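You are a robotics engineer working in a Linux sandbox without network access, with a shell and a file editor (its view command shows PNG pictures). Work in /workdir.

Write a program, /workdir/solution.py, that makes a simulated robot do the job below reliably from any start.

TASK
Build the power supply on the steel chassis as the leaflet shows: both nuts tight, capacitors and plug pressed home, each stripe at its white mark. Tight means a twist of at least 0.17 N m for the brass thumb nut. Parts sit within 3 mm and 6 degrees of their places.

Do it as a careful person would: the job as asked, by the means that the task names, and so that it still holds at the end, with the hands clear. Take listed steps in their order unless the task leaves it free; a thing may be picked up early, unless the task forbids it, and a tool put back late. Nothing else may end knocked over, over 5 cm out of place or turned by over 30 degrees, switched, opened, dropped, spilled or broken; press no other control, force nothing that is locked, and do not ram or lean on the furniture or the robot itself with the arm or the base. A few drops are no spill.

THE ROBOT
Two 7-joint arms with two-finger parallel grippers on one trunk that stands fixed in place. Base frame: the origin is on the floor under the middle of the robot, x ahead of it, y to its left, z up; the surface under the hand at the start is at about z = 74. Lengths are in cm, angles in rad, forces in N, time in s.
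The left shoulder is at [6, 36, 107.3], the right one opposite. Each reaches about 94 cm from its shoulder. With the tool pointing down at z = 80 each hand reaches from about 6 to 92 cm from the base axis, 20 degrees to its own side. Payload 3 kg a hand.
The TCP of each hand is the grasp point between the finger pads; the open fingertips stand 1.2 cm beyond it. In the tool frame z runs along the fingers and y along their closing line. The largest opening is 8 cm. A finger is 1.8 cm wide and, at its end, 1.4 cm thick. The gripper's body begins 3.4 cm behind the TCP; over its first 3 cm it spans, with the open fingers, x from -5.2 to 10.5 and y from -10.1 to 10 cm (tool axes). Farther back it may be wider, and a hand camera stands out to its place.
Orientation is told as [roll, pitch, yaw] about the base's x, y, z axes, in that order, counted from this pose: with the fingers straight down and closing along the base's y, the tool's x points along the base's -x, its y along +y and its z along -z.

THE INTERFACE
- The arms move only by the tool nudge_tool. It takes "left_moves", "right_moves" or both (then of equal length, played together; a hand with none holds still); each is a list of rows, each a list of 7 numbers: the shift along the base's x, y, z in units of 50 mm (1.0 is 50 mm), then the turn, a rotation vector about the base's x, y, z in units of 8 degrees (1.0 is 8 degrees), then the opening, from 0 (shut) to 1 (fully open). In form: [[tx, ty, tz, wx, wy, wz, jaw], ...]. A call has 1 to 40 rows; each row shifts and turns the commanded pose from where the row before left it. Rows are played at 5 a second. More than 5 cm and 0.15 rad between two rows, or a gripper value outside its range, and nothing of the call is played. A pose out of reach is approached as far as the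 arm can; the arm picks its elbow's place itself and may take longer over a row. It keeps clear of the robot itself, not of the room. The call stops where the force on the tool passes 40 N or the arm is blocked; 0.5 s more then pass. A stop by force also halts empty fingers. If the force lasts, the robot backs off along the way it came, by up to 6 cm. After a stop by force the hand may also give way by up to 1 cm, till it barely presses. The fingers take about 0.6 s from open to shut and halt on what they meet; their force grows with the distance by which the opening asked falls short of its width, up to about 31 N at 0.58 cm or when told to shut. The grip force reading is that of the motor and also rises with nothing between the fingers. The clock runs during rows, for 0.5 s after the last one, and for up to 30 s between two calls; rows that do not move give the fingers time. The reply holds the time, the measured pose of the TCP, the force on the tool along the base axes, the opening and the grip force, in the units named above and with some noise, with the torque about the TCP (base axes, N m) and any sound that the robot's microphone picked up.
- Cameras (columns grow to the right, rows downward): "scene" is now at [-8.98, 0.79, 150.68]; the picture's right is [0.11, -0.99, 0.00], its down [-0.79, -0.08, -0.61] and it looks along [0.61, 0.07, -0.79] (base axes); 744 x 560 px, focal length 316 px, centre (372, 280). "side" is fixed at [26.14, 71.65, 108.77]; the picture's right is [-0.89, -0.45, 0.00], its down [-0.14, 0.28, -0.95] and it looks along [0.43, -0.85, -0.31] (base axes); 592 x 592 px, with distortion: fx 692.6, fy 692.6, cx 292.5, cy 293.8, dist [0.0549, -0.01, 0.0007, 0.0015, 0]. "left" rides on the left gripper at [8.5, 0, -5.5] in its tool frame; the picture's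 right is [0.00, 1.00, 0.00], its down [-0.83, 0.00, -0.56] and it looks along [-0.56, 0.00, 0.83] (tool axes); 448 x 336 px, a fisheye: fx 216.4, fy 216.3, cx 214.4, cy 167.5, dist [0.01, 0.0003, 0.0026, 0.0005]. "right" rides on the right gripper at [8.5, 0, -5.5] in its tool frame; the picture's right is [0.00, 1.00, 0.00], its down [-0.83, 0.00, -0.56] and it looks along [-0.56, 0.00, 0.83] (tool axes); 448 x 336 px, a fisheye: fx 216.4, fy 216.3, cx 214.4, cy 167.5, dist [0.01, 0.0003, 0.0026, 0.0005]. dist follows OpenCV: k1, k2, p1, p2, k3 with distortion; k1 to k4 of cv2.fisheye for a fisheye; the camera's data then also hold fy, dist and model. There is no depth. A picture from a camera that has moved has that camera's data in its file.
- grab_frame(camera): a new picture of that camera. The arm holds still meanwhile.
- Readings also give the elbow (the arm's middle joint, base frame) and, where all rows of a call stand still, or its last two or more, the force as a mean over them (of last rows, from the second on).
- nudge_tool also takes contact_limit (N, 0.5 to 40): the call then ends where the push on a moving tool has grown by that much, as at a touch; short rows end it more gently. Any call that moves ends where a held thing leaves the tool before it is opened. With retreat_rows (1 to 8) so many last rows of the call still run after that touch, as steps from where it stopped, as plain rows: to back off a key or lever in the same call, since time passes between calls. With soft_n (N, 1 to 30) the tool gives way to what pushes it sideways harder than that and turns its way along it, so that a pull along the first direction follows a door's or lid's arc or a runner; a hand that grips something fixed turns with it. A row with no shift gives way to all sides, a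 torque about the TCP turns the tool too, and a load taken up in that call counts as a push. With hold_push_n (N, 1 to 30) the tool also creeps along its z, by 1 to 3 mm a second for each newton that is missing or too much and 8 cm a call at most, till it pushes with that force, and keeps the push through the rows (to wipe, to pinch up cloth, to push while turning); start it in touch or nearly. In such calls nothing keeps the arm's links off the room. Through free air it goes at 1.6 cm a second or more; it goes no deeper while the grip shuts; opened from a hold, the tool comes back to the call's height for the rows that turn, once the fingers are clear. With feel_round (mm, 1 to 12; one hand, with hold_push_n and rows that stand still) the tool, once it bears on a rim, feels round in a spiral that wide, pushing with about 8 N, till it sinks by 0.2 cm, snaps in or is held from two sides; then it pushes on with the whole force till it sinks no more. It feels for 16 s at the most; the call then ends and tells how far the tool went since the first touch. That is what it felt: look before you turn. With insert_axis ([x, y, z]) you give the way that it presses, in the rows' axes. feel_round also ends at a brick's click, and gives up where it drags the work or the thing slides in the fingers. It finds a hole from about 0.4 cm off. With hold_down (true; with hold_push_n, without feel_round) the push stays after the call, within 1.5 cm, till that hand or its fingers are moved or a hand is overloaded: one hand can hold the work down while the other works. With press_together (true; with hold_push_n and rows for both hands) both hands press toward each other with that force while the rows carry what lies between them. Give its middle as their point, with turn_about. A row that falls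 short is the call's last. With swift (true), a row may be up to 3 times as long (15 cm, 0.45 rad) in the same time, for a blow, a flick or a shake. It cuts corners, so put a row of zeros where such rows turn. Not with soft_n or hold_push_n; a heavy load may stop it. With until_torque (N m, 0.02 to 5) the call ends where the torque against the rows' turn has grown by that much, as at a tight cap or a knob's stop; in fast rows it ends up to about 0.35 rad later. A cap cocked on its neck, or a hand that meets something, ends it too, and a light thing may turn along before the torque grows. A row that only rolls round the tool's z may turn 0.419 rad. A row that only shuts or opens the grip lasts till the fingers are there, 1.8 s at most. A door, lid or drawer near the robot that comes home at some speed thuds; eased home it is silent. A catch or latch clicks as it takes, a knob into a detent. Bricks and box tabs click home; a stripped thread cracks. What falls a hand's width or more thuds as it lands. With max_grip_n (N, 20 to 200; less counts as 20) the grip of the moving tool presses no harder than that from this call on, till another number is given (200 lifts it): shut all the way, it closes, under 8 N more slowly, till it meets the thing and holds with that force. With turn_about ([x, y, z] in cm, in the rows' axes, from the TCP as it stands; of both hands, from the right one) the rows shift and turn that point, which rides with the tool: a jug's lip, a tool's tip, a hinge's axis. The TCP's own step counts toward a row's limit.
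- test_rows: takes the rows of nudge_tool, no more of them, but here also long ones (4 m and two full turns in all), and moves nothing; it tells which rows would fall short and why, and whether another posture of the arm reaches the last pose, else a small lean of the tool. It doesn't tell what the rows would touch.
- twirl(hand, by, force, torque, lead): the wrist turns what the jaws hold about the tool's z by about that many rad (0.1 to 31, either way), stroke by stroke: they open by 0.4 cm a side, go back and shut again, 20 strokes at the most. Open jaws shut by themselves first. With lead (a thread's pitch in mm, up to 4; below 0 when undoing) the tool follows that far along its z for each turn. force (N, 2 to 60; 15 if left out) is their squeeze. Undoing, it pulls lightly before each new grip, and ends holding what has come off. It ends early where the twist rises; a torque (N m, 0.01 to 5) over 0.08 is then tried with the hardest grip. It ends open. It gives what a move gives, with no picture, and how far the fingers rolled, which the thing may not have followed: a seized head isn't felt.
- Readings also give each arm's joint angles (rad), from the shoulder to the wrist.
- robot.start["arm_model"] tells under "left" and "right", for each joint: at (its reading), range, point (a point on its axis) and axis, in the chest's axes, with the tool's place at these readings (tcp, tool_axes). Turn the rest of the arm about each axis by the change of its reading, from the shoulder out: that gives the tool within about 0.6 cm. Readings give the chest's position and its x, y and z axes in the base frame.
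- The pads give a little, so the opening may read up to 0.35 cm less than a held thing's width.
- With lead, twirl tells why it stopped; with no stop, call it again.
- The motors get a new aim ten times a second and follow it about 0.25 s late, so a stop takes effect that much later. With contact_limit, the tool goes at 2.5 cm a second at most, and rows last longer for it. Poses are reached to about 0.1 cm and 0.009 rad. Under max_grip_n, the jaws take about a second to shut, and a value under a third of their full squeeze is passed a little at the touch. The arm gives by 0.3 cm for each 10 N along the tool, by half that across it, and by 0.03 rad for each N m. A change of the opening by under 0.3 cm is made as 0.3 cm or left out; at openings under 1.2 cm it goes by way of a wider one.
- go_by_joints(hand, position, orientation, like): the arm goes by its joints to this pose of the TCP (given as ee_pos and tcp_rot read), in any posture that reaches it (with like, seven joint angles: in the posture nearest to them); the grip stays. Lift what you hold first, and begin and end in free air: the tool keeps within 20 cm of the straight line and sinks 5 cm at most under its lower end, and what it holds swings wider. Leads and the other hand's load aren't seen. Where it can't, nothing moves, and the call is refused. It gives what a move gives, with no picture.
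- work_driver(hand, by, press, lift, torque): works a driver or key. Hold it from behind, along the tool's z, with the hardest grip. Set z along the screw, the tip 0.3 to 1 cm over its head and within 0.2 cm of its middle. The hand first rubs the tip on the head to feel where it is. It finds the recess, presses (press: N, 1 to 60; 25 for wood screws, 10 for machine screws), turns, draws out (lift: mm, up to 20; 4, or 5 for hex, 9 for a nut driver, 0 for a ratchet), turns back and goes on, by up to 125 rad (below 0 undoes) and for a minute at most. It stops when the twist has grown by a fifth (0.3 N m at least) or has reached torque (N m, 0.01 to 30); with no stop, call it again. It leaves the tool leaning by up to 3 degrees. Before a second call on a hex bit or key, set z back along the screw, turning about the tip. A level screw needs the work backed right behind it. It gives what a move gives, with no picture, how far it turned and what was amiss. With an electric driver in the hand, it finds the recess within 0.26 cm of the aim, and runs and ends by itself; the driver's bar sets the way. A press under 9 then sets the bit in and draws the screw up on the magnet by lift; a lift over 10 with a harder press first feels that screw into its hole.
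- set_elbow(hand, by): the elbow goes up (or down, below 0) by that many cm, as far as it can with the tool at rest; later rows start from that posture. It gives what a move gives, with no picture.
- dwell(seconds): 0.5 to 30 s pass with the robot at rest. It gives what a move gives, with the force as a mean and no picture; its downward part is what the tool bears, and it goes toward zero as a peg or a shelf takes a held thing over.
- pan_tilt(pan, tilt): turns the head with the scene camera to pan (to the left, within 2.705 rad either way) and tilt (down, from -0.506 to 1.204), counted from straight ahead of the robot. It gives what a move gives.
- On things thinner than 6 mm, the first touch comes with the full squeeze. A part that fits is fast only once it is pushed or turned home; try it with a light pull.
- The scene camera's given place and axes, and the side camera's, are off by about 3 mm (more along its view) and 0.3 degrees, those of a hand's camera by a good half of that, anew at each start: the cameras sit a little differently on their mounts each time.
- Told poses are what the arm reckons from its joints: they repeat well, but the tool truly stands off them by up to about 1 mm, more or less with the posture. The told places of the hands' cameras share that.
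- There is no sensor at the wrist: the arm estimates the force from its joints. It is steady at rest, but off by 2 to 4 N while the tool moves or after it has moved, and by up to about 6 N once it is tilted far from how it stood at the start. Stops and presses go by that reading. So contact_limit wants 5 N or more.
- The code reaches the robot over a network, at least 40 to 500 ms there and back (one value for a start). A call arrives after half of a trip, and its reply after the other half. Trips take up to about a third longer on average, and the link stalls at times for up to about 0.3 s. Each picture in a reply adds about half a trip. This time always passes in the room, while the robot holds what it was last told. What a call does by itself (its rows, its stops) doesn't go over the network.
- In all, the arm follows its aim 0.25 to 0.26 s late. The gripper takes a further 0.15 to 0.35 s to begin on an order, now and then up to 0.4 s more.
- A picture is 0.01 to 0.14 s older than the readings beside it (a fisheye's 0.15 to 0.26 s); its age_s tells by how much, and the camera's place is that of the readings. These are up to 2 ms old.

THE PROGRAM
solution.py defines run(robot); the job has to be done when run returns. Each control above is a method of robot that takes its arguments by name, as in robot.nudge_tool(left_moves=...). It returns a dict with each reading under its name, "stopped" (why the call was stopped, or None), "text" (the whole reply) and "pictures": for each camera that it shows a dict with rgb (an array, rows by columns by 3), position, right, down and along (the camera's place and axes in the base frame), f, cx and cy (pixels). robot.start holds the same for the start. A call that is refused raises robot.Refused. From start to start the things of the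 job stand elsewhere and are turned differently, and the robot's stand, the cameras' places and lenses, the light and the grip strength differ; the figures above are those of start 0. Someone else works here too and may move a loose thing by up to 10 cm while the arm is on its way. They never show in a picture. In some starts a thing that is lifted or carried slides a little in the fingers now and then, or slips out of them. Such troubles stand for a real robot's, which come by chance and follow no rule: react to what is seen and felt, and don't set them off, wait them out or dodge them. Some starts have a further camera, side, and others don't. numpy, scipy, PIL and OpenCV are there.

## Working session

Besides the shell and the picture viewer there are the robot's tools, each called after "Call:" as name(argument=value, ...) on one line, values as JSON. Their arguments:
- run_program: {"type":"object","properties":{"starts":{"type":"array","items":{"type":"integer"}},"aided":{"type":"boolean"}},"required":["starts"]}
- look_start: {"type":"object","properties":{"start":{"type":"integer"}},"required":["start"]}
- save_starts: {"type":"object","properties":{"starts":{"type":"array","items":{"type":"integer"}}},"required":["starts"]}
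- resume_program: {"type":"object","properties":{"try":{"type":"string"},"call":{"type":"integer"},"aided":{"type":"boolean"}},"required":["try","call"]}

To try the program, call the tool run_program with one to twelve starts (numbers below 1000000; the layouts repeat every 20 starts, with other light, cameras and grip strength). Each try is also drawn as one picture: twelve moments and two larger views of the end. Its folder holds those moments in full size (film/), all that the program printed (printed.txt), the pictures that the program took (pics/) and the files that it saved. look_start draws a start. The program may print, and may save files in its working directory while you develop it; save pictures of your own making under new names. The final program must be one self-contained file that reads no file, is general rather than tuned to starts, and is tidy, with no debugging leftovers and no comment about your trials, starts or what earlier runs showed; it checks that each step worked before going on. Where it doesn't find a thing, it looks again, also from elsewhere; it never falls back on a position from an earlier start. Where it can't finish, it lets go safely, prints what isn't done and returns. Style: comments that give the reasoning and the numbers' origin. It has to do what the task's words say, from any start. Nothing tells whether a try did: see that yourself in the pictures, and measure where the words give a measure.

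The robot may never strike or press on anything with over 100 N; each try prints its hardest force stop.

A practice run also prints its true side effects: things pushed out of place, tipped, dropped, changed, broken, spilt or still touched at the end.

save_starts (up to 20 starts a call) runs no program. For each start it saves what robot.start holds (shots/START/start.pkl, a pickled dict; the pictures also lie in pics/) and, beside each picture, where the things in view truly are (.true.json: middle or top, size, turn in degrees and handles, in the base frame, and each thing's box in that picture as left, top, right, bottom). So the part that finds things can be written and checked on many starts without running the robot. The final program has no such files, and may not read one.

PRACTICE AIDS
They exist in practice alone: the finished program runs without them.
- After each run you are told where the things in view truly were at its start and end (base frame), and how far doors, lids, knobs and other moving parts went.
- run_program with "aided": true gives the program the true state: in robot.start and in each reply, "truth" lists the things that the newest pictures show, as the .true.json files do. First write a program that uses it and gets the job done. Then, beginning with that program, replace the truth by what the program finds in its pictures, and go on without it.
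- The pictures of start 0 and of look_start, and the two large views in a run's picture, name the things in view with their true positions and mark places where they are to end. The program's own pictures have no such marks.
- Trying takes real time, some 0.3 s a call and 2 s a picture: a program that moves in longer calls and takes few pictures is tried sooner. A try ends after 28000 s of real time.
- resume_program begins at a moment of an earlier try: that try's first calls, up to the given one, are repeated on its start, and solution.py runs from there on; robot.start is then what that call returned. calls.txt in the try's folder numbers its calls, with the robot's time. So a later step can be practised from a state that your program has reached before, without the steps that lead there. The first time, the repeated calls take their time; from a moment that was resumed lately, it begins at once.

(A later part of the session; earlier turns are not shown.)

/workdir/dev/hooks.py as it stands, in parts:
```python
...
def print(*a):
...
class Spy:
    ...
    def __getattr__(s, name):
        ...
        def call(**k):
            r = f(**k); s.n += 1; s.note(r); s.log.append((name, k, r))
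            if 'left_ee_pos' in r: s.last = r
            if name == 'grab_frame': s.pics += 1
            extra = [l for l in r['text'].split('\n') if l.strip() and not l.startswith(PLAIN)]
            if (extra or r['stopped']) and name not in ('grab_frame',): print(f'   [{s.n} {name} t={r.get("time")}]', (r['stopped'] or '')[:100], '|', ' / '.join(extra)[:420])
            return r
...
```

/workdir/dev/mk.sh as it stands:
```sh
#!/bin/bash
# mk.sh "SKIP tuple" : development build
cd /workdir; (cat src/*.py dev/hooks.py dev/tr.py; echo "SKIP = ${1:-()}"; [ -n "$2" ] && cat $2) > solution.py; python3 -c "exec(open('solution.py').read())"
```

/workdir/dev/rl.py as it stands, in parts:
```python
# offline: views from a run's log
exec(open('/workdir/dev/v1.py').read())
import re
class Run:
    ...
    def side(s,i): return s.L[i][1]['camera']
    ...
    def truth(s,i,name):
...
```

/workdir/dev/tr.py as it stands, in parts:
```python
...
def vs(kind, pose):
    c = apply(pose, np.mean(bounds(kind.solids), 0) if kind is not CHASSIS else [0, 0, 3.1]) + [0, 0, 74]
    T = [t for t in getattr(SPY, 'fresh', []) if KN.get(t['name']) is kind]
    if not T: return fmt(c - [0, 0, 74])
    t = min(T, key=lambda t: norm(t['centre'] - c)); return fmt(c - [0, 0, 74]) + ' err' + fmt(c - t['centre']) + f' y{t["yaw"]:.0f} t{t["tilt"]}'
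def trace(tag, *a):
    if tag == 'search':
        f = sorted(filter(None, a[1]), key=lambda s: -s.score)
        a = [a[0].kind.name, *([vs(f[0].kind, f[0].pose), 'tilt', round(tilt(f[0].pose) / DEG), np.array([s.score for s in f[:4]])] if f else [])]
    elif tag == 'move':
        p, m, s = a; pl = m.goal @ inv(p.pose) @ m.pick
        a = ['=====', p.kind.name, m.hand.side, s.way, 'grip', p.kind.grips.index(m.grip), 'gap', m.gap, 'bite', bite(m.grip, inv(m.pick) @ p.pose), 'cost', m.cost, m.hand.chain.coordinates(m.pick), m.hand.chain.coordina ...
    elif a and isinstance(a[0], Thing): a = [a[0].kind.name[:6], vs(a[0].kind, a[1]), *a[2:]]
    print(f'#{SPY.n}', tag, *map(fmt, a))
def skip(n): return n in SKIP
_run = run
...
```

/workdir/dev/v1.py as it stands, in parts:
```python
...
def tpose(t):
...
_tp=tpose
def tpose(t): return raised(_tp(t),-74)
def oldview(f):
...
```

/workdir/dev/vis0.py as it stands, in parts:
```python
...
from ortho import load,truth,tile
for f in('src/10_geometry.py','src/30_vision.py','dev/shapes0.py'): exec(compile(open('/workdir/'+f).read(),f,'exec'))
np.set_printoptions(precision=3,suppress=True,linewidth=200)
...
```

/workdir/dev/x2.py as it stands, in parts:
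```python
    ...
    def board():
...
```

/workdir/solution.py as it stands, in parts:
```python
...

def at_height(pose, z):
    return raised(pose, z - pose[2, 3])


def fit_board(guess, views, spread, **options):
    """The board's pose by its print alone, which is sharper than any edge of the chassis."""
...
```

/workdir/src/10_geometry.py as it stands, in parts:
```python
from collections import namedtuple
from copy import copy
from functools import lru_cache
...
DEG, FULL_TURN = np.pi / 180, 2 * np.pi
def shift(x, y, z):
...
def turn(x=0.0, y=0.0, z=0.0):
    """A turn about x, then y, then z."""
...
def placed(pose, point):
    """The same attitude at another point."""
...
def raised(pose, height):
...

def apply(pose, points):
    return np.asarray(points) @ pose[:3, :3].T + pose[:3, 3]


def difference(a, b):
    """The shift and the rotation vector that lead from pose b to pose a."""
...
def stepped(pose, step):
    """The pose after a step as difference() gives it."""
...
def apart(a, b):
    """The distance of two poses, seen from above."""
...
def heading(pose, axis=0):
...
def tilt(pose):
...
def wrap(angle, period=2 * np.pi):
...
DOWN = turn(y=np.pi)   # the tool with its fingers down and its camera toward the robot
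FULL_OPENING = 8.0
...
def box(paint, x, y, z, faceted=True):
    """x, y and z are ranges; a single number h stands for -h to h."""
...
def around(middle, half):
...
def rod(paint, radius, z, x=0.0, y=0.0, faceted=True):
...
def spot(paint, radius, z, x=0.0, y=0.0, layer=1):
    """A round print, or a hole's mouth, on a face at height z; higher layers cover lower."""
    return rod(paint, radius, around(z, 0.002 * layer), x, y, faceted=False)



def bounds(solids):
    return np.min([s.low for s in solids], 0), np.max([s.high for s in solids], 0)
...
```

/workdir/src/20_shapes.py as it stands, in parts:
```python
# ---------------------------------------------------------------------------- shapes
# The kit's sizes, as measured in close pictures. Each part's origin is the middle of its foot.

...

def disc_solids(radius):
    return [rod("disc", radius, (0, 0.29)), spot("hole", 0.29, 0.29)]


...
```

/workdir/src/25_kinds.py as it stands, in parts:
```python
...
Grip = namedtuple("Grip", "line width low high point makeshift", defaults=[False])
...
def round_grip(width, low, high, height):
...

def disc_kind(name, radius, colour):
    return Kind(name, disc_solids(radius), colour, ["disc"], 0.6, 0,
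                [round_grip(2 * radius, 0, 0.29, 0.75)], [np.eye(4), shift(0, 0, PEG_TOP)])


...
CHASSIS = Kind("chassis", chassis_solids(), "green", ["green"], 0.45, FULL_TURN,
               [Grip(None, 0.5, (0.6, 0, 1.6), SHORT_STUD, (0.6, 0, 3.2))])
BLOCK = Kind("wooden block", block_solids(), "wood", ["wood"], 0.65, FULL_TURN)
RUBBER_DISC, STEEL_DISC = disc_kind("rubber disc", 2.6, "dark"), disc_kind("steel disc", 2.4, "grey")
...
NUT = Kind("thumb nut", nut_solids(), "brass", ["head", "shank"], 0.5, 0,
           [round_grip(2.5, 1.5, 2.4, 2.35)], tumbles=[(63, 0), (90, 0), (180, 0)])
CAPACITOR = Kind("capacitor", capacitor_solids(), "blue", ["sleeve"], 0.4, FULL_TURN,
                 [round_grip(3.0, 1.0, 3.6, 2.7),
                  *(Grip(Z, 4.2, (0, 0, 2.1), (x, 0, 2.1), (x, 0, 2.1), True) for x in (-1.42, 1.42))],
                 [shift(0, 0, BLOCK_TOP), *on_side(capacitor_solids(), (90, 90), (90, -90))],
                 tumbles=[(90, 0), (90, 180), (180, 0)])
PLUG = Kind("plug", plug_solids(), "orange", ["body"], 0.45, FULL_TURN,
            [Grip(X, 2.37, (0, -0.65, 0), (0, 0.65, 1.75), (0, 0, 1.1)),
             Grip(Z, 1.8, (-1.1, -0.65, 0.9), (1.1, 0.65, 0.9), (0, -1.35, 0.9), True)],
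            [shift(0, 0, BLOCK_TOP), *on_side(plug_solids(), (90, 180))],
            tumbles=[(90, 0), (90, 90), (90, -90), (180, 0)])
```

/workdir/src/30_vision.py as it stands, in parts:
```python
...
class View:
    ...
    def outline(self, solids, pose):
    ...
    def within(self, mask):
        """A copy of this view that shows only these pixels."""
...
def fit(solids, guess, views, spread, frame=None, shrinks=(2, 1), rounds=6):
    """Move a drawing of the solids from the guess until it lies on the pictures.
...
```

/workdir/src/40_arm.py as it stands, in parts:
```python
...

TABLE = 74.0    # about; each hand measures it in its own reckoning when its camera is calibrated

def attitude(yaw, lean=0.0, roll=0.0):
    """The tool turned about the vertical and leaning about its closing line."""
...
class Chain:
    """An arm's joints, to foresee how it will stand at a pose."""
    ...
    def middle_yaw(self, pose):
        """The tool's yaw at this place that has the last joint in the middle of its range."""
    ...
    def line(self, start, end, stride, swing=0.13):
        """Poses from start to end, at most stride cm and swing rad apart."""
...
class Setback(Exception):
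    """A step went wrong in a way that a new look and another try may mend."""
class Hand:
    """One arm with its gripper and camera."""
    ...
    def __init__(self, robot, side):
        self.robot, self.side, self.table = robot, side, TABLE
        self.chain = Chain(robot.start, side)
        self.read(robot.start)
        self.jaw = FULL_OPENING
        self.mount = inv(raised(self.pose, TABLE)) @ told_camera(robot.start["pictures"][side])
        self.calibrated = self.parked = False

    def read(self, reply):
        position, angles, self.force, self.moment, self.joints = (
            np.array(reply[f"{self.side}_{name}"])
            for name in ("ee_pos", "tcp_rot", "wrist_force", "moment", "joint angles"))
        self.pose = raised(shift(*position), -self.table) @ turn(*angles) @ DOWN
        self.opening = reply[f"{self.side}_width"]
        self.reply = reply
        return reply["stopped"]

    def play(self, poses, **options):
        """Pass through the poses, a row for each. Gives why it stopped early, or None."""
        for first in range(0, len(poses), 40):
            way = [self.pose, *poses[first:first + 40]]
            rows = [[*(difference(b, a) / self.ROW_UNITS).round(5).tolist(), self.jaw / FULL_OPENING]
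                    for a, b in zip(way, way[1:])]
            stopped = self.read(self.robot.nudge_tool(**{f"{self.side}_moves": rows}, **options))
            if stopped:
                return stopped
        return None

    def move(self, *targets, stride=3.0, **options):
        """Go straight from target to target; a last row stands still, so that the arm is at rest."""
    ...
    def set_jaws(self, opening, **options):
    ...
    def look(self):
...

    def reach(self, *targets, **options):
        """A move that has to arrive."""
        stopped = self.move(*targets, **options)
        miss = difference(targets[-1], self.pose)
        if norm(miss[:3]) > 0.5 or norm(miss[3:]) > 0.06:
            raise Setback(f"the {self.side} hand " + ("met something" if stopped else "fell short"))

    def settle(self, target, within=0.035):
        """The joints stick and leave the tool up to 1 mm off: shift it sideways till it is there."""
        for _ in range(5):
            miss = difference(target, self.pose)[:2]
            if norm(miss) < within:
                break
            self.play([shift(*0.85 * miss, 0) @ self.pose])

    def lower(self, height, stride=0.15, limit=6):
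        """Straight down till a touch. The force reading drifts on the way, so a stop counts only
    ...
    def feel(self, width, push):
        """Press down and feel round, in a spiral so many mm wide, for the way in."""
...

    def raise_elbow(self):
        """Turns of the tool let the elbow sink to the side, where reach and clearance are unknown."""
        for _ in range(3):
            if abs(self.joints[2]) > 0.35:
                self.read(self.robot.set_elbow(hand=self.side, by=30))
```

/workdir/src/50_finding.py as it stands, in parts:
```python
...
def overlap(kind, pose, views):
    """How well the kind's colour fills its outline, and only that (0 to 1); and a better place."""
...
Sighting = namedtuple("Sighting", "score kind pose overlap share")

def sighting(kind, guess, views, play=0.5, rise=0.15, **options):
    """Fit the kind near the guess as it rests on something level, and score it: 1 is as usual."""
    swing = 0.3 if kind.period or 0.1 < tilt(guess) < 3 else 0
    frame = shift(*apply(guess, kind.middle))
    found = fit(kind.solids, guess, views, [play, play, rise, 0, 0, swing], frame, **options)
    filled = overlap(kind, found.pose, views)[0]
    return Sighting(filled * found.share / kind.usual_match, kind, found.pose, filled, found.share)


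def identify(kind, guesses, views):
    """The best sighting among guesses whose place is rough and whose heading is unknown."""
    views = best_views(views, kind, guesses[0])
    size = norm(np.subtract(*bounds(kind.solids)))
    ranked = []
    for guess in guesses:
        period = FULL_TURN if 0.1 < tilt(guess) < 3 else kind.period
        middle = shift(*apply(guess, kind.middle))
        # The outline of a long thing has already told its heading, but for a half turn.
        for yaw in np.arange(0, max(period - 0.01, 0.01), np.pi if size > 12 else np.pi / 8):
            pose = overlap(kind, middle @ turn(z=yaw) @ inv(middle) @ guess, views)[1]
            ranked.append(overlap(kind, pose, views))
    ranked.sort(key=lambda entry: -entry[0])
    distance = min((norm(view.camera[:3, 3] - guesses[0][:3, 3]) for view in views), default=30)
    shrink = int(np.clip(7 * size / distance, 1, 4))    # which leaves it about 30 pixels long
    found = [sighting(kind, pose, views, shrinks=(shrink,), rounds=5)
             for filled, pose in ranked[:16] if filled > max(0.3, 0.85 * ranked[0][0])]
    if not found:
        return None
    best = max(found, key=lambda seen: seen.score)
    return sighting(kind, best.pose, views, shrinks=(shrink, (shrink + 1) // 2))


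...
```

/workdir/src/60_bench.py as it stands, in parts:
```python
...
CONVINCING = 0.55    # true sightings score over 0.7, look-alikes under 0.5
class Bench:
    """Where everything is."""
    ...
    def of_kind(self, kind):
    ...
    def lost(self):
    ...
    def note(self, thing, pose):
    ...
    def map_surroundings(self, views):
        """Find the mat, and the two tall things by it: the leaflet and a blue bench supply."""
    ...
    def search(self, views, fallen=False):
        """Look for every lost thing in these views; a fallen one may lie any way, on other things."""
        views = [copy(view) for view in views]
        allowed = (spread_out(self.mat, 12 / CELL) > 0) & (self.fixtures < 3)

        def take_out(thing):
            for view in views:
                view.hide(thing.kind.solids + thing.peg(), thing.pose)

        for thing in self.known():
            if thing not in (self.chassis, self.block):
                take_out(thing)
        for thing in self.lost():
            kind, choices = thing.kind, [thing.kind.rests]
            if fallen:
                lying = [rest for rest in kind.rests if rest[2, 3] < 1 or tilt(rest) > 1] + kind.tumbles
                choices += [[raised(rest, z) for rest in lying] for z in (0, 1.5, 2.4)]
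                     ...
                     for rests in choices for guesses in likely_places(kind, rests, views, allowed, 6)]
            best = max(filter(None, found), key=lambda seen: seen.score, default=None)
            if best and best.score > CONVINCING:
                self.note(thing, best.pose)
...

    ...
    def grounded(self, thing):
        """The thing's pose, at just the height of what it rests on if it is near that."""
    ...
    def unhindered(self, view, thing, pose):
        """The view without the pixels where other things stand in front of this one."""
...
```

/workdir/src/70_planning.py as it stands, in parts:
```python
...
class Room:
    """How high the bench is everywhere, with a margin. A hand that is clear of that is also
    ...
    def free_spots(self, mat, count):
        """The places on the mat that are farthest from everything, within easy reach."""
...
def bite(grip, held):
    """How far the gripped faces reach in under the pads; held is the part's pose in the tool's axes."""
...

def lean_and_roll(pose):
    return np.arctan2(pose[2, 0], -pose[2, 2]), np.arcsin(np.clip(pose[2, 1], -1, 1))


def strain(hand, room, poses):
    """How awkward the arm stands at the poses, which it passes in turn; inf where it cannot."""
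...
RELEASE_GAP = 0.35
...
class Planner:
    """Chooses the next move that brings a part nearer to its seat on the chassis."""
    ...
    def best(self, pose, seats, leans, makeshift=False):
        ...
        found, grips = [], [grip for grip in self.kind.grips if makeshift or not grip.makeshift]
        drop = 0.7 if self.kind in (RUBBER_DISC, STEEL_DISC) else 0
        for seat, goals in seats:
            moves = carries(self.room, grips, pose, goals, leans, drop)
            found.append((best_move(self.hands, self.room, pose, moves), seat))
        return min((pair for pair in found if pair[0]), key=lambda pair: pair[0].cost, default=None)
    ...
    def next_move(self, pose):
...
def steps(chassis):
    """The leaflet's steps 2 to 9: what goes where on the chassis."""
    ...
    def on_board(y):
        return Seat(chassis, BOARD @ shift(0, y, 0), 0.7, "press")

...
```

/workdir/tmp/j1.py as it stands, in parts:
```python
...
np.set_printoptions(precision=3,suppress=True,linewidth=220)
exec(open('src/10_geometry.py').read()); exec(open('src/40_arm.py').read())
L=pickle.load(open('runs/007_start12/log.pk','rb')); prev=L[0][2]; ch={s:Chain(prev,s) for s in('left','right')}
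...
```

```bash
cd /workdir && mkdir -p old && cp -r src old/src_ctx3 && python3 - <<'EOF'
import re
def sub(f,a,b,n=1):
    s=open(f).read(); assert a in s,(f,a); open(f,'w').write(s.replace(a,b) if n==0 else s.replace(a,b,n))
# geometry
sub('src/10_geometry.py','''def apply(pose, points):''','''def at_height(pose, z):
    return raised(pose, z - pose[2, 3])


def apply(pose, points):''')
sub('src/10_geometry.py','faceted=False)\n\n\n\ndef bounds','faceted=False)\n\n\ndef bounds')
# shapes: chassis origin under the board
s=open('src/20_shapes.py').read()
a=s.index("# The kit's sizes"); b=s.index('def disc_solids')
s=s[:a]+'''# The kit's sizes, as measured in close pictures. Each part's origin is the middle of its foot;
# that of the chassis is on the table, under the middle of its circuit board.

PLATE_TOP, BOARD_TOP, BLOCK_TOP, PEG_TOP = 1.6, 2.4, 1.4, 2.2
LONG_STUD, SHORT_STUD = (-15.4, 0, 6.2), (-7.4, 0, 3.4)   # their tips, on the chassis
CAPACITOR_SEATS, PLUG_SEAT = (3.5, -0.5), -4.3            # along the chassis's y
CAPACITOR_RESTS, PLUG_REST = (0.0, 6.0), -5.8             # along the wooden block's y
PLUG_PINS = -0.762, -0.254, 0.762                         # 5.08 mm pitch; the gap is the key


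def chassis_solids():
    """The plate's edges are bevelled; this is the sharp box that looks most like it."""
    return [box("steel", around(-8, 11.41), 5.92, (0.4, 1.57)), box("green", 3.1, 5.6, (1.57, BOARD_TOP)),
            *(rod("stud", 0.24, (1.57, z), x, faceted=False) for x, _, z in (LONG_STUD, SHORT_STUD))]


def board_print():
    """The top of the circuit board, then the flat marks on it."""
    top, flat = BOARD_TOP, around(BOARD_TOP, 0.002)
    solids = [box("face", 2.95, (-5.4, 5.45), flat),
              *(box("track", around(x, 0.115), (-3.7, 5), flat, False) for x in (-2.5, 2.5))]
    holes = [(x, PLUG_SEAT) for x in PLUG_PINS]
    for y in CAPACITOR_SEATS:
        solids += [spot("ring", 1.565, top, y=y), spot("inside", 1.505, top, y=y, layer=2),
                   box("white", 0.62, around(y - 1.85, 0.215), flat, False)]
        holes += [(0, y - 0.5), (0, y + 0.5)]
    for x, y in holes:
        solids += [spot("pad", 0.223, top, x, y, layer=3), spot("hole", 0.143, top, x, y, layer=4)]
    return solids


def block_print():
    """The top of the wooden block, then the mouths of its holes."""
    return [box("face", 2.5, 8.2, around(BLOCK_TOP, 0.002)),
            *(spot(f"rest {y}", 0.735, BLOCK_TOP, y=y) for y in CAPACITOR_RESTS),
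            *(spot("holes", 0.205, BLOCK_TOP, x, PLUG_REST) for x in PLUG_PINS)]


def block_solids():
    return [box("wood", 2.8, 8.5, (0, BLOCK_TOP)), *block_print()[1:]]


'''+s[b:]
open('src/20_shapes.py','w').write(s)
sub('src/25_kinds.py','[Grip(None, 0.5, (0.6, 0, 1.6), SHORT_STUD, (0.6, 0, 3.2))])','[Grip(None, 0.5, (-7.4, 0, 1.6), SHORT_STUD, (-7.4, 0, 3.2))])')
sub('src/25_kinds.py','round_grip(2.5, 1.5, 2.4, 2.35)','round_grip(2.5, 1.5, 2.4, 2.55)')
sub('src/70_planning.py','BOARD @ shift(0, y, 0)','shift(0, y, BOARD_TOP)')
# arm
sub('src/40_arm.py','''        self.chain = Chain(robot.start, side)
        self.read''','''        self.chain = Chain(robot.start, side)
        self.part = self.held = self.source = None     # its load, in the tool's axes, and from where
        self.read''')
sub('src/40_arm.py','''        self.calibrated = self.parked = False
''','''        self.calibrated = self.parked = False
        self.elbow_sag = 0.0
''')
sub('src/40_arm.py','''        self.reply = reply
''','''        self.reply = reply
        if self.part:
            self.part.pose = self.pose @ self.held
''')
sub('src/40_arm.py','''            if stopped:
                return stopped
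''','''            if self.part and self.opening < EMPTY:
                raise Setback(f"the {self.part.kind.name} slipped out")
            if stopped:
                return stopped
''')
sub('src/40_arm.py','''TABLE = 74.0 ''','''EMPTY = 0.1     # jaws that are shut on nothing read less than this
TABLE = 74.0 ''')
s=open('src/40_arm.py').read()
a=s.index('    def reach(self'); b=s.index('    def settle')
s=s[:a]+'''    def is_at(self, target):
        miss = difference(target, self.pose)
        return norm(miss[:3]) < 0.5 and norm(miss[3:]) < 0.06

    def approach(self, target):
        """A slow move near things, which has to arrive; it would stop at a touch."""
        for _ in range(2):
            if not self.move(target, stride=0.45, contact_limit=10):
                break
        if not self.is_at(target):
            raise Setback(f"the {self.side} hand " + ("met something" if self.reply["stopped"] else "fell short"))

'''+s[b:]
a=s.index('    def raise_elbow')
s=s[:a]+'''    def raise_elbow(self):
        """Turns of the tool let the elbow sink to the side, where reach and clearance are unknown.
        Tells whether that had to be mended."""
        if abs(self.joints[2]) < max(0.35, self.elbow_sag + 0.15):
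            return False
        self.read(self.robot.set_elbow(hand=self.side, by=30))
        self.elbow_sag = min(abs(self.joints[2]), 0.6)
        return True
'''
open('src/40_arm.py','w').write(s)
# finding
sub('src/50_finding.py','''def sighting(kind, guess, views, play=0.5, rise=0.15, **options):
    """Fit the kind near the guess as it rests on something level, and score it: 1 is as usual."""
    swing = 0.3 if kind.period or 0.1 < tilt(guess) < 3 else 0
    frame = shift(*apply(guess, kind.middle))
    found = fit(kind.solids, guess, views, [play, play, rise, 0, 0, swing], frame, **options)
    filled = overlap(kind, found.pose, views)[0]
    return Sighting(filled * found.share / kind.usual_match, kind, found.pose, filled, found.share)


def identify(kind, guesses, views):''','''def scored(kind, guess, views, spread, frame, **options):
    """Fit the kind near the guess, and score it by colour and edges: 1 is as usual."""
    found = fit(kind.solids, guess, views, spread, frame, **options)
    filled = overlap(kind, found.pose, views)[0]
    return Sighting(filled * found.share / kind.usual_match, kind, found.pose, filled, found.share)


def best_of(sightings):
    return max(filter(None, sightings), key=lambda seen: seen.score, default=None)


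def sighting(kind, guess, views, rise, **options):
    """The kind near the guess as it rests on something level, whose height is known to within rise."""
    swing = 0.3 if kind.period or 0.1 < tilt(guess) < 3 else 0
    frame = shift(*apply(guess, kind.middle))
    return scored(kind, guess, views, [0.5, 0.5, rise, 0, 0, swing], frame, **options)


def fit_print(kind, guess, view, rise=0.05, tip=0.0):
    """The chassis or the block: roughly by its colour and outline, then by its flat marks, which
    are sharper than any of its edges."""
    for _ in range(3):
        guess = overlap(kind, guess, [view])[1]
    guess = fit(kind.marked, guess, [view], [0.5, 0.5, 0, 0, 0, 0.1], shrinks=(4, 2)).pose
    face, *marks = board_print() if kind is CHASSIS else block_print()
    return fit(marks, guess, [view.within(view.outline([face], guess))],
               [0.3, 0.3, rise, tip, tip, 0.02], rounds=10)


def identify(kind, guesses, views, rise=0.15):''')
sub('src/50_finding.py','''    found = [sighting(kind, pose, views, shrinks=(shrink,), rounds=5)
             for filled, pose in ranked[:16] if filled > max(0.3, 0.85 * ranked[0][0])]
    if not found:
        return None
    best = max(found, key=lambda seen: seen.score)
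    return sighting(kind, best.pose, views, shrinks=(shrink, (shrink + 1) // 2))''','''    best = best_of(sighting(kind, pose, views, rise, shrinks=(shrink,), rounds=5)
                   for filled, pose in ranked[:16] if filled > max(0.3, 0.85 * ranked[0][0]))
    return best and sighting(kind, best.pose, views, rise, shrinks=(shrink, (shrink + 1) // 2))''')
sub('src/60_bench.py','best = max(filter(None, found), key=lambda seen: seen.score, default=None)','best = best_of(found)')
open('src/60_bench.py','a').write('''
    def accept(self, thing, pose, convincing):
        self.note(thing, pose if convincing else None)
        if not convincing:
            raise Setback(f"the {thing.kind.name} is not where it was")
        return pose

    def measure_base(self, base, view, **options):
        """Bring the pose of the chassis or the block up to date; what stands on it has moved along."""
        for _ in range(3):
            guess = at_height(base.pose, 0)
            found = fit_print(base.kind, guess, self.unhindered(view, base, guess), **options)
            self.note(base, shift(*found.pose[:2, 3], 0) @ turn(z=heading(found.pose)))
            trace("base", base, found.pose, found.share, difference(found.pose, guess))
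            if apart(found.pose, guess) < 0.3:
                break
        self.accept(base, base.pose, found.share > 0.4)
        return found

    def measure(self, part, views, guesses, rise=0.0, any_heading=False):
        """Bring the pose of a part up to date. If it is not there, it counts as lost."""
        kind, views = part.kind, [self.unhindered(view, part, guesses[0]) for view in views]
        found = best_of(sighting(kind, guess, views, rise) for guess in guesses)
        if any_heading or found.score < 0.8:
            turned = identify(kind, guesses, views, rise)
            found = best_of([found, turned and sighting(kind, turned.pose, views, rise)])
        pose = nearest_alike(kind, found.pose, guesses[0])
        trace("part", part, pose, found.overlap, found.score, difference(pose, guesses[0]))
        return self.accept(part, pose, found.score > CONVINCING)
''')
sub('src/25_kinds.py','''def disc_kind(''','''def nearest_alike(kind, pose, other):
    """Of the poses in which the kind looks the same, the one that is turned least from the other."""
    (a, b), (c, d) = (inv(other) @ pose)[:2, :2]
    angle = np.arctan2(c - b, a + d)
    return pose @ turn(z=(wrap(angle, kind.period) if kind.period else 0) - angle)


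def disc_kind(''')
# dev
sub('dev/tr.py','[0, 0, 3.1]','[-8, 0, 3.1]')
sub('dev/v1.py','def tpose(t): return raised(_tp(t),-74)',"def tpose(t): return raised(_tp(t),-74)@shift(8*(t['name']=='steel chassis'),0,0)")
EOF
cat > src/80_job.py <<'EOF'


# ---------------------------------------------------------------------------- the job

# A point in the tool's axes that the camera sees from 13 cm, only 15 degrees off the vertical,
# so that a doubt about its height hardly matters, and clear of anything that the fingers hold.
SIGHT = 5.1, 0, 7.1


def yaw_of(tool):
    return heading(tool, 1) - np.pi / 2


class Job:
    def __init__(self, robot):
        self.robot, self.bench = robot, Bench()
        self.hands = self.left, self.right = Hand(robot, "left"), Hand(robot, "right")

    # ---- getting about

    def cross(self, hand, target):
        """Up, across, and down to the target or as near above it as is well clear of everything.
        Tells whether the hand got over the target."""
        room = Room(self.bench, but=hand.part, margin=1.2)
        load = apply(hand.held, hand.part.kind.points) if hand.part else None
        stride = 2.5 if hand.part else 3.5

        def clear_height(end):
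            way = hand.chain.line(at_height(hand.pose, 0), at_height(end, 0), 1, 0.1)
            return max(room.lack(way, hand.opening, max(hand.jaw, hand.opening), load).max(), target[2, 3])

        height = max(clear_height(target), hand.pose[2, 3])
        up, over = at_height(hand.pose, height), at_height(target, height)
        stopped = hand.move(up, up, over, stride=stride)
        if hand.raise_elbow() and not stopped:
            hand.move(over, stride=stride)
        arrived, height = hand.is_at(over), clear_height(hand.pose)
        if height < hand.pose[2, 3] - 1:
            hand.move(at_height(hand.pose, height), stride=stride)
        return arrived

    def park(self, hand):
        if not hand.parked:
            self.cross(hand, placed(DOWN, [31, 60 if hand is self.left else -60, 25]))
            hand.parked = True

    def travel(self, hand, target):
        """Only one hand is over the mat at a time."""
        self.park(self.right if hand is self.left else self.left)
        hand.parked = False
        return self.cross(hand, target)

    def come_down_to(self, hand, target):
        if not self.travel(hand, target):
            raise Setback(f"the {hand.side} hand fell short")
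        hand.approach(target)

    # ---- looking

    def look_at(self, hand, point, yaw):
        tool = attitude(yaw)
        self.travel(hand, placed(tool, point - apply(tool, SIGHT)))
        return hand.look()

    def overlook(self, x, y, z=20):
        """A picture from high up, by the hand of that side."""
        hand = self.left if y > 2 else self.right
        hand.jaw = FULL_OPENING
        self.travel(hand, placed(DOWN, [x, y, z]))
        return hand.look()

    def survey(self):
        """Map the bench and find every part. From 20 cm up a picture shows 25 cm each way well."""
        views = [self.overlook(x, y) for x, y in ((55, -28), (55, -7), (37, -7), (37, -28),
                                                  (37, 32), (37, 12), (55, 32), (55, 12))]
        foot = self.bench.map_surroundings(views)
        if foot[0, 3] > 68:
            views += [self.overlook(foot[0, 3] - 5, y) for y in (20, 3)]
        self.bench.search(views)
        self.find_lost()

    def find_lost(self):
        """Look again, first where the things were last seen, then all over, from new places."""
        places = [(*np.clip(thing.last_seen[:2, 3], [34, -36], [68, 40]), 16)
                  for thing in self.bench.lost() if thing.last_seen is not None]
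        rounds = [[(x + dx, y + dy, z) for dx, dy in ((2, -8), (-3, 0), (2, 8))] for x, y, z in places]
        rounds += [[(x, y, 16) for x in (35, 50, 65)] for y in (-32, -16, 0, 18, 36)]
        views = []
        for places in rounds:
            if self.bench.lost():
                views += [self.overlook(*place) for place in places]
                self.bench.search(views, fallen=True)
        if self.bench.lost():
            raise Setback(f"the {self.bench.lost()[0].kind.name} was not found")

    def calibrate(self, hand):
        """Find how the camera sits on the hand, and the table's height, by views of the board."""
        chassis, shots = self.bench.chassis, []
        hand.jaw = FULL_OPENING
        for yaw, lean in (110, 0), (45, 15), (45, -25), (-10, 0), (-100, 0):
            yaw = hand.chain.middle_yaw(chassis.pose) + yaw * DEG * (1 if hand is self.left else -1)
            pose = placed(attitude(yaw, lean * DEG), apply(chassis.pose, [0, 0, 10]))
            if strain(hand, Room(self.bench), [pose]) < np.inf:
                self.travel(hand, pose)
                view = hand.look()
                shots.append((view, self.bench.measure_base(chassis, view, rise=1, tip=0.02)))

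        def misses(steps):
            mount, place = stepped(hand.mount, steps[:6]), stepped(chassis.pose, steps[6:])
            # The told mount is good to about 3 mm and 0.2 degrees, and the board is level.
            rows = [steps[:3] / 0.3, steps[3:6] / 0.003, steps[9:11] / 0.001]
            for view, found in shots:
                doubt = inv(found.information + 1e-3 * np.eye(6)) + np.diag([0.02] * 3 + [0.001] * 3) ** 2
                miss = difference(view.tool @ mount @ inv(view.camera) @ found.pose, place)
                rows.append(np.linalg.cholesky(inv(doubt)).T @ miss)
            return np.concatenate(rows)

        solution = least_squares(misses, np.zeros(12), loss="soft_l1", f_scale=2)
        pose = stepped(chassis.pose, solution.x[6:] * [1, 1, 1, 0, 0, 1])
        hand.mount = stepped(hand.mount, solution.x[:6])
        hand.table += pose[2, 3]
        trace("cal", hand, solution.x[:6], pose[2, 3], solution.cost, len(shots))
        hand.read(hand.reply)
        hand.calibrated = True
        self.bench.note(chassis, at_height(pose, 0))

    def locate(self, hand, seat, yaw):
        """Measure the seat's base in the posture in which the hand is to work on it."""
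        point = seat.pose[:3, 3] if seat.base is self.bench.block else (0, 0, BOARD_TOP)
        view = self.look_at(hand, apply(seat.base.pose, point), yaw)
        if hand.part:
            self.check_hold(hand, view)
        self.bench.measure_base(seat.base, view)

    # ---- picking up

    def pick(self, part, move):
        """Grip the part as planned, after a look from above and one from close by."""
        hand, grip, planned, kind = move.hand, move.grip, part.pose, part.kind
        hold = inv(planned) @ move.pick
        hand.jaw = min(grip.width + 2 * move.gap, FULL_OPENING)
        views = [self.look_at(hand, apply(planned, kind.middle), yaw_of(move.pick))]
        pose = self.bench.measure(part, views, [planned], any_heading=kind.period == FULL_TURN)
        change = difference(pose, planned)
        if norm(change[:2]) > 0.8 or norm(change[3:]) > 0.15:
            raise Setback(f"the {kind.name} has moved")
        self.come_down_to(hand, raised(pose @ hold, 3))
        views.append(hand.look())
        pose = self.bench.measure(part, views, [pose], rise=0.02)
        hand.approach(raised(pose @ hold, 0.5))
        hand.settle(pose @ hold, 0.07)
        # For a thin part on a bare top the fingertips have to go right down to that top.
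        deeper = 0.4 if bite(grip, inv(hold)) < 0.3 else 0
        if hand.lower((pose @ hold)[2, 3] - deeper) > 0.3 + deeper:
            raise Setback(f"the fingers do not get down by the {kind.name}")
        hand.set_jaws(0)
        trace("shut", hand, difference(hand.pose, pose @ hold))
        if not grip.width * (0.7 if grip.makeshift else 1) - 0.5 < hand.opening < grip.width + 0.2:
            self.bench.note(part, None)
            raise Setback(f"the fingers missed the {kind.name}")
        hand.part, hand.held, hand.source = part, squeezed(grip, inv(hand.pose) @ pose), hand.pose
        self.check_hold(hand, hand.look())
        hand.move(raised(hand.pose, 1.5), stride=0.4)

    def check_hold(self, hand, view):
        """A part may slide in the fingers. One slanting view tells that less exactly than the
        looks before the grip told its place, so only a clear slide counts. Tells if there was one."""
        kind = hand.part.kind

        def seen(x=0, z=0, tip=0, **options):
            guess = hand.pose @ shift(x, 0, z) @ turn(y=tip) @ hand.held
            return scored(kind, guess, [view], [0.2, 0.02, 0.2, 0.01, 0.05, 0.05], hand.pose, **options)

        unmoved, best = seen(rounds=0), seen()
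        if best_of([unmoved, best]).score < 0.8:
            slides = product((-0.5, 0, 0.5), (0, 0.6), (-0.3, 0, 0.3))
            best = best_of([best, *(seen(*slide, rounds=4) for slide in slides)])
        held = nearest_alike(kind, inv(hand.pose) @ best.pose, hand.held)
        change = difference(held, hand.held)
        slid = best.score > unmoved.score + 0.1 and (norm(change[:3]) > 0.15 or norm(change[3:]) > 0.06)
        trace("SLID" if slid else "hold", hand.part, hand.pose @ held if slid else unmoved.pose, hand.opening, unmoved.score, best.score, change)
        if slid:
            hand.held = held
            hand.read(hand.reply)
        return slid

    # ---- putting down

    def aim(self, hand, grip, goal, entry):
        """Bring the part to just above where it meets its seat. Gives the tool's pose at the seat."""
        room = Room(self.bench, but=hand.part)
        for attempt in range(3):
            seated = goal @ inv(hand.held)
            lack = room.lack(seated, grip.width, grip.width)[0] - allowed_drop(hand.part.kind)
            if lack > 0.5:
                trace("lack", lack)
                raise Setback(f"there is no room to set the {hand.part.kind.name} down as it is held")
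            if attempt:
                hand.approach(raised(seated, entry + 0.5))
            else:
                self.come_down_to(hand, raised(seated, entry + 0.7))
            if not self.check_hold(hand, hand.look()):
                break
        hand.approach(raised(seated, entry + 0.25))
        hand.settle(seated)
        return seated

    def feel_in(self, hand, seated, width, push):
        """Feel for the way in. A part that sinks far from the aim has only slipped off the stud."""
        hand.feel(width, push)
        trace("felt", hand, inv(hand.pose[:3, :3]) @ difference(hand.pose, seated)[:3])
        return apart(hand.pose, seated) < 0.45

    def lay(self, hand, seated, entry):
        hand.lower(seated[2, 3] - 0.4)
        return True

    def stand(self, hand, seated, entry):
        if hand.lower(seated[2, 3] - 0.1) > 0.4:
            self.feel_in(hand, seated, 3, 6)
        return hand.pose[2, 3] < seated[2, 3] + 0.4

    def thread(self, hand, seated, entry):
        tip = seated[2, 3] + entry
        if hand.lower(tip - 0.45) > 0.2 and not self.feel_in(hand, seated, 3, 6):
            return False
        if hand.pose[2, 3] > tip - 0.25:
            return False
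        hand.lower(seated[2, 3] + 0.05, stride=0.22)
        return True

    def screw(self, hand, seated, entry):
        tip = seated[2, 3] + entry
        hand.lower(tip - 0.5)
        trace("nut on", hand, hand.pose[2, 3] - tip)
        self.feel_in(hand, seated, 2, 8)
        trace("nut in", hand, hand.pose[2, 3] - tip)
        for _ in range(4):
            stopped = hand.read(self.robot.twirl(hand=hand.side, by=31, torque=0.25, lead=0.8))
            hand.jaw = hand.opening
            trace("twirl", hand, hand.pose[2, 3] - tip, hand.joints)
            hand.look()
            if stopped:
                break
        torque_test(hand)
        return True

    def press(self, hand, seated, entry):
        hand.lower(seated[2, 3] + 0.2)
        trace("pins on", hand, hand.pose[2, 3] - seated[2, 3])
        self.feel_in(hand, seated, 2, 28)
        return hand.pose[2, 3] < seated[2, 3] + 0.4

    def press_on_top(self, hand, part):
        """Shut fingertips cannot slide down the part as the pads may; 30 N beats the stiffest fit."""
        top = raised(placed(attitude(yaw_of(hand.pose)), apply(part.pose, [0, 0, part.kind.points[:, 2].max()])), 1.2)
        self.travel(hand, top)
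        hand.set_jaws(0)
        hand.approach(raised(top, 0.8))
        hand.lower(top[2, 3] - 0.4)
        trace("top", hand, hand.pose[2, 3] - top[2, 3])
        hand.stand(10, hold_push_n=30)
        trace("top", hand, hand.pose[2, 3] - top[2, 3])
        hand.move(raised(hand.pose, 2), stride=0.5)

    def let_go(self, hand):
        hand.part = None
        hand.set_jaws(max(hand.jaw, hand.opening + 2 * RELEASE_GAP + 0.2 if hand.jaw == 0 else 0))
        hand.move(raised(hand.pose, 3), stride=0.5)

    def carry(self, part, move, seat):
        """Pick the part up, put it on the seat, and measure how it has come to lie."""
        hand, goal = move.hand, move.goal
        trace("move", part, move, seat)
        on_base = inv(seat.base.pose) @ goal if seat.base else None
        self.pick(part, move)
        for _ in range(3):
            if seat.base:
                self.locate(hand, seat, yaw_of(goal @ inv(hand.held)))
                goal = seat.base.pose @ on_base
            seated = self.aim(hand, move.grip, goal, seat.entry)
            if getattr(self, seat.way)(hand, seated, seat.entry):
                break
            trace("AGAIN", hand)
            hand.move(at_height(hand.pose, seated[2, 3] + seat.entry + 1), stride=0.4)
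        else:
            raise Setback(f"the {part.kind.name} does not go in")
        trace("down", hand, inv(hand.pose[:3, :3]) @ difference(hand.pose, seated)[:3])
        guesses = [shift(*difference(hand.pose, seated)[:2], 0) @ goal, part.pose]
        self.let_go(hand)
        views = [hand.look(), self.look_at(hand, apply(part.pose, part.kind.middle), yaw_of(seated))]
        if seat.base:
            self.locate(hand, seat, yaw_of(seated))
        self.bench.measure(part, views, guesses, rise=0.1)
        if seat.way == "press" and apart(part.pose, seat.base.pose @ seat.pose) < 0.3:
            self.press_on_top(hand, part)

    def put_back(self, hand):
        """Set the held part down where it came from; a disc, which might miss its peg, on the mat."""
        target, part = hand.source, hand.part
        if allowed_drop(part.kind):
            spot = next(Room(self.bench, but=part).free_spots(self.bench.mat, 1))
            target = raised(placed(target, spot[:3, 3]), 1.2)
        hand.move(raised(hand.pose, 1.5), stride=0.4)
        self.come_down_to(hand, raised(target, 2))
        hand.lower(target[2, 3] - 0.3)

    def recover(self):
        """After a setback: hands empty and up; a part that was held has to be found anew."""
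        for hand in self.hands:
            part = hand.part
            if part and hand.opening > EMPTY:
                with suppress(Setback):
                    self.put_back(hand)
            if not hand.parked:
                self.let_go(hand)
            if part:
                self.bench.note(part, None)

    def advance(self, part, seat):
        """One move that brings the part nearer to its seat."""
        part.pose = self.bench.grounded(part)
        plan = Planner(self.bench, self.hands, part, seat).next_move(part.pose)
        if not plan:
            raise Setback(f"there is no room to grip the {part.kind.name}")
        if plan[0].hand.calibrated:
            self.carry(part, *plan)
        else:
            self.calibrate(plan[0].hand)

    def work_on(self, part, seat, done):
        setbacks = 0
        for _ in range(10):
            try:
                self.find_lost()
                if done():
                    return True
                self.advance(part, seat)
            except Setback as setback:
                print(f"Trying again: {setback}.")
                self.recover()
                setbacks += 1
                if setbacks > 3:
                    break
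        return False

    def is_seated(self, part, seat):
        miss = inv(seat.base.pose @ seat.pose) @ part.pose
        askew = abs(wrap(heading(miss), part.kind.period)) if part.kind.period else 0
        if norm(miss[:3, 3]) < 1.5: trace("seated?", miss[:3, 3], askew / DEG, tilt(miss) / DEG)
        return norm(miss[:3, 3]) < 0.3 and askew < 5 * DEG and tilt(miss) < 5 * DEG

    def build(self):
        self.survey()
        todo = steps(self.bench.chassis)
        for number, (kind, seat) in enumerate(todo):
            if number == 8:
                for part in sorted(self.bench.things, key=lambda thing: thing.pose[0, 3]):
                    if part.kind in (CAPACITOR, PLUG):
                        self.work_on(part, seat, lambda: tilt(part.pose) < 0.3)
            part = next(thing for thing in self.bench.of_kind(kind) if thing.seat is None)
            if skip(number): continue
            if self.work_on(part, seat, lambda: self.is_seated(part, seat)):
                part.seat = seat.pose
            else:
                print("Not done:", kind.name)
                return
        for hand in self.hands:
            self.park(hand)


def run(robot):
    Job(robot).build()
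EOF
python3 - <<'EOF'
def sub(f,a,b):
    s=open(f).read(); assert a in s,(f,a); open(f,'w').write(s.replace(a,b,1))
sub('src/10_geometry.py','from copy import copy','from contextlib import suppress\nfrom copy import copy')
sub('src/70_planning.py','''def lean_and_roll(pose):''','''def squeezed(grip, held):
    """How a part lies once the jaws have shut: in their middle, and flat faces along the pads."""
    middle = apply(held, np.mean([grip.low, grip.high], 0))
    askew = wrap(heading(held), np.pi / 2) if grip.line and abs(held[2, 2]) > 0.99 else 0
    return shift(*middle * [1, 0, 1]) @ turn(z=-askew) @ shift(*-middle) @ held


def allowed_drop(kind):
    """The fingertips reach below a disc, so it slides down the last bit of its stud by itself."""
    return 0.7 if kind in (RUBBER_DISC, STEEL_DISC) else 0


def lean_and_roll(pose):''')
sub('src/70_planning.py','''        drop = 0.7 if self.kind in (RUBBER_DISC, STEEL_DISC) else 0
''','')
sub('src/70_planning.py','goals, leans, drop)\n            found','goals, leans, allowed_drop(self.kind))\n            found')
s=open('dev/tr.py').read()
s=s.replace("    elif a and isinstance(a[0], Thing)","""    elif tag == 'cal':
        CAL[a[0].side] = a[0].mount, a[0].table; pickle.dump(CAL, open('cal.pk', 'wb')); a = [a[0].side, *a[1:]]
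    elif a and isinstance(a[0], Thing)""")
s=s.replace("def skip(n)","""CAL = {}
def torque_test(hand):
    hand.play([turn_tool(hand.pose, -0.12 * k) for k in range(1, 14)]); hand.stand(2)
    for tq in TORQUES:
        hand.set_jaws(0); hand.stand(3); m0 = hand.moment; p0 = hand.pose
        st = hand.play([turn_tool(hand.pose, 0.02 * k) for k in range(1, 30)], until_torque=tq)
        trace('torque', tq, m0, hand.moment, difference(hand.pose, p0), (st or '')[:80])
    hand.set_jaws(3.6)
def turn_tool(p, a): return p @ turn(z=a)
TORQUES = (0.25,)
def skip(n)""")
open('dev/tr.py','w').write(s)
s=open('dev/hooks.py').read()
s=s.replace("name not in ('grab_frame',)","name not in ('grab_frame', 'set_elbow')").replace("(r['stopped'] or '')[:100]","(r['stopped'] or '').split('): ')[-1].split('; the comm')[0].replace('the force on the tool changed by as much as was asked', 'touch')[:100]")
open('dev/hooks.py','w').write(s)
EOF
dev/mk.sh && cat > tmp/b2.py <<'EOF'
exec(open('/workdir/dev/rl.py').read())
rng=np.random.default_rng(0)
for st,ids in ((21,(34,36,40,42,45)),(22,(27,29,32,34,38)),(28,(25,27,29,34,38))):
    R=Run(f'runs/012_start{st}')
    for i in ids:
        v=R.view(i); T=R.truth(i,'steel chassis')[0]; out=[]; t0=time.time()
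        for d,a in ((.3,.02),(1,.08),(2,.15),(3,.25)):
            th=rng.uniform(0,7); f=fit_print(CHASSIS,shift(d*np.cos(th),d*np.sin(th),0)@T@turn(z=a),v)
            out+=[round(f.share,2),difference(f.pose,T)[[0,1,5]]]
        print(st,i,*out,round(time.time()-t0,1))
EOF
python3 tmp/b2.py
```

```text
21 34 0.88 [-0.012  0.014 -0.004] 0.89 [-0.011  0.015 -0.004] 0.89 [-0.011  0.015 -0.004] 0.89 [-0.011  0.015 -0.004] 1.2
21 36 0.81 [ 0.006  0.022 -0.005] 0.81 [ 0.006  0.022 -0.005] 0.81 [ 0.005  0.022 -0.005] 0.81 [ 0.006  0.021 -0.005] 1.5
21 40 0.84 [-0.017 -0.001 -0.003] 0.84 [-0.017  0.    -0.003] 0.84 [-0.017  0.    -0.003] 0.84 [-0.017  0.    -0.003] 1.3
21 42 0.84 [-0.014  0.025 -0.001] 0.84 [-0.013  0.025 -0.001] 0.84 [-0.014  0.025 -0.001] 0.84 [-0.014  0.025 -0.001] 0.8
21 45 0.85 [-0.013  0.016 -0.007] 0.85 [-0.013  0.016 -0.007] 0.85 [-0.013  0.015 -0.006] 0.85 [-0.013  0.016 -0.006] 0.9
22 27 0.86 [ 0.018  0.023 -0.   ] 0.86 [ 0.018  0.023 -0.   ] 0.86 [ 0.017  0.023 -0.   ] 0.86 [ 0.017  0.023 -0.   ] 0.9
22 29 0.84 [0.028 0.031 0.002] 0.84 [0.029 0.031 0.002] 0.84 [0.029 0.031 0.002] 0.84 [0.029 0.031 0.002] 0.9
22 32 0.8 [0.044 0.033 0.004] 0.8 [0.042 0.034 0.004] 0.8 [0.042 0.034 0.004] 0.8 [0.042 0.034 0.004] 1.1
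22 34 0.83 [0.032 0.025 0.002] 0.83 [0.032 0.025 0.002] 0.83 [0.032 0.023 0.002] 0.83 [0.032 0.024 0.002] 0.7
22 38 0.83 [ 0.031  0.044 -0.001] 0.83 [ 0.031  0.044 -0.001] 0.83 [ 0.031  0.044 -0.001] 0.83 [ 0.031  0.044 -0.001] 1.0
28 25 0.81 [ 0.068 -0.006 -0.009] 0.81 [ 0.068 -0.006 -0.009] 0.81 [ 0.069 -0.006 -0.009] 0.81 [ 0.068 -0.006 -0.009] 0.8
28 27 0.76 [ 0.071  0.022 -0.008] 0.76 [ 0.071  0.022 -0.008] 0.76 [ 0.071  0.022 -0.008] 0.76 [ 0.07   0.022 -0.008] 0.8
28 29 0.8 [ 0.069  0.019 -0.01 ] 0.8 [ 0.069  0.019 -0.01 ] 0.8 [ 0.068  0.019 -0.01 ] 0.8 [ 0.068  0.019 -0.01 ] 1.0
28 34 0.77 [ 0.09   0.011 -0.009] 0.77 [ 0.09   0.011 -0.009] 0.77 [ 0.09   0.011 -0.009] 0.77 [ 0.09   0.011 -0.009] 0.7
28 38 0.81 [ 0.059  0.026 -0.009] 0.81 [ 0.059  0.026 -0.009] 0.81 [ 0.058  0.025 -0.009] 0.81 [ 0.058  0.025 -0.009] 0.9
```

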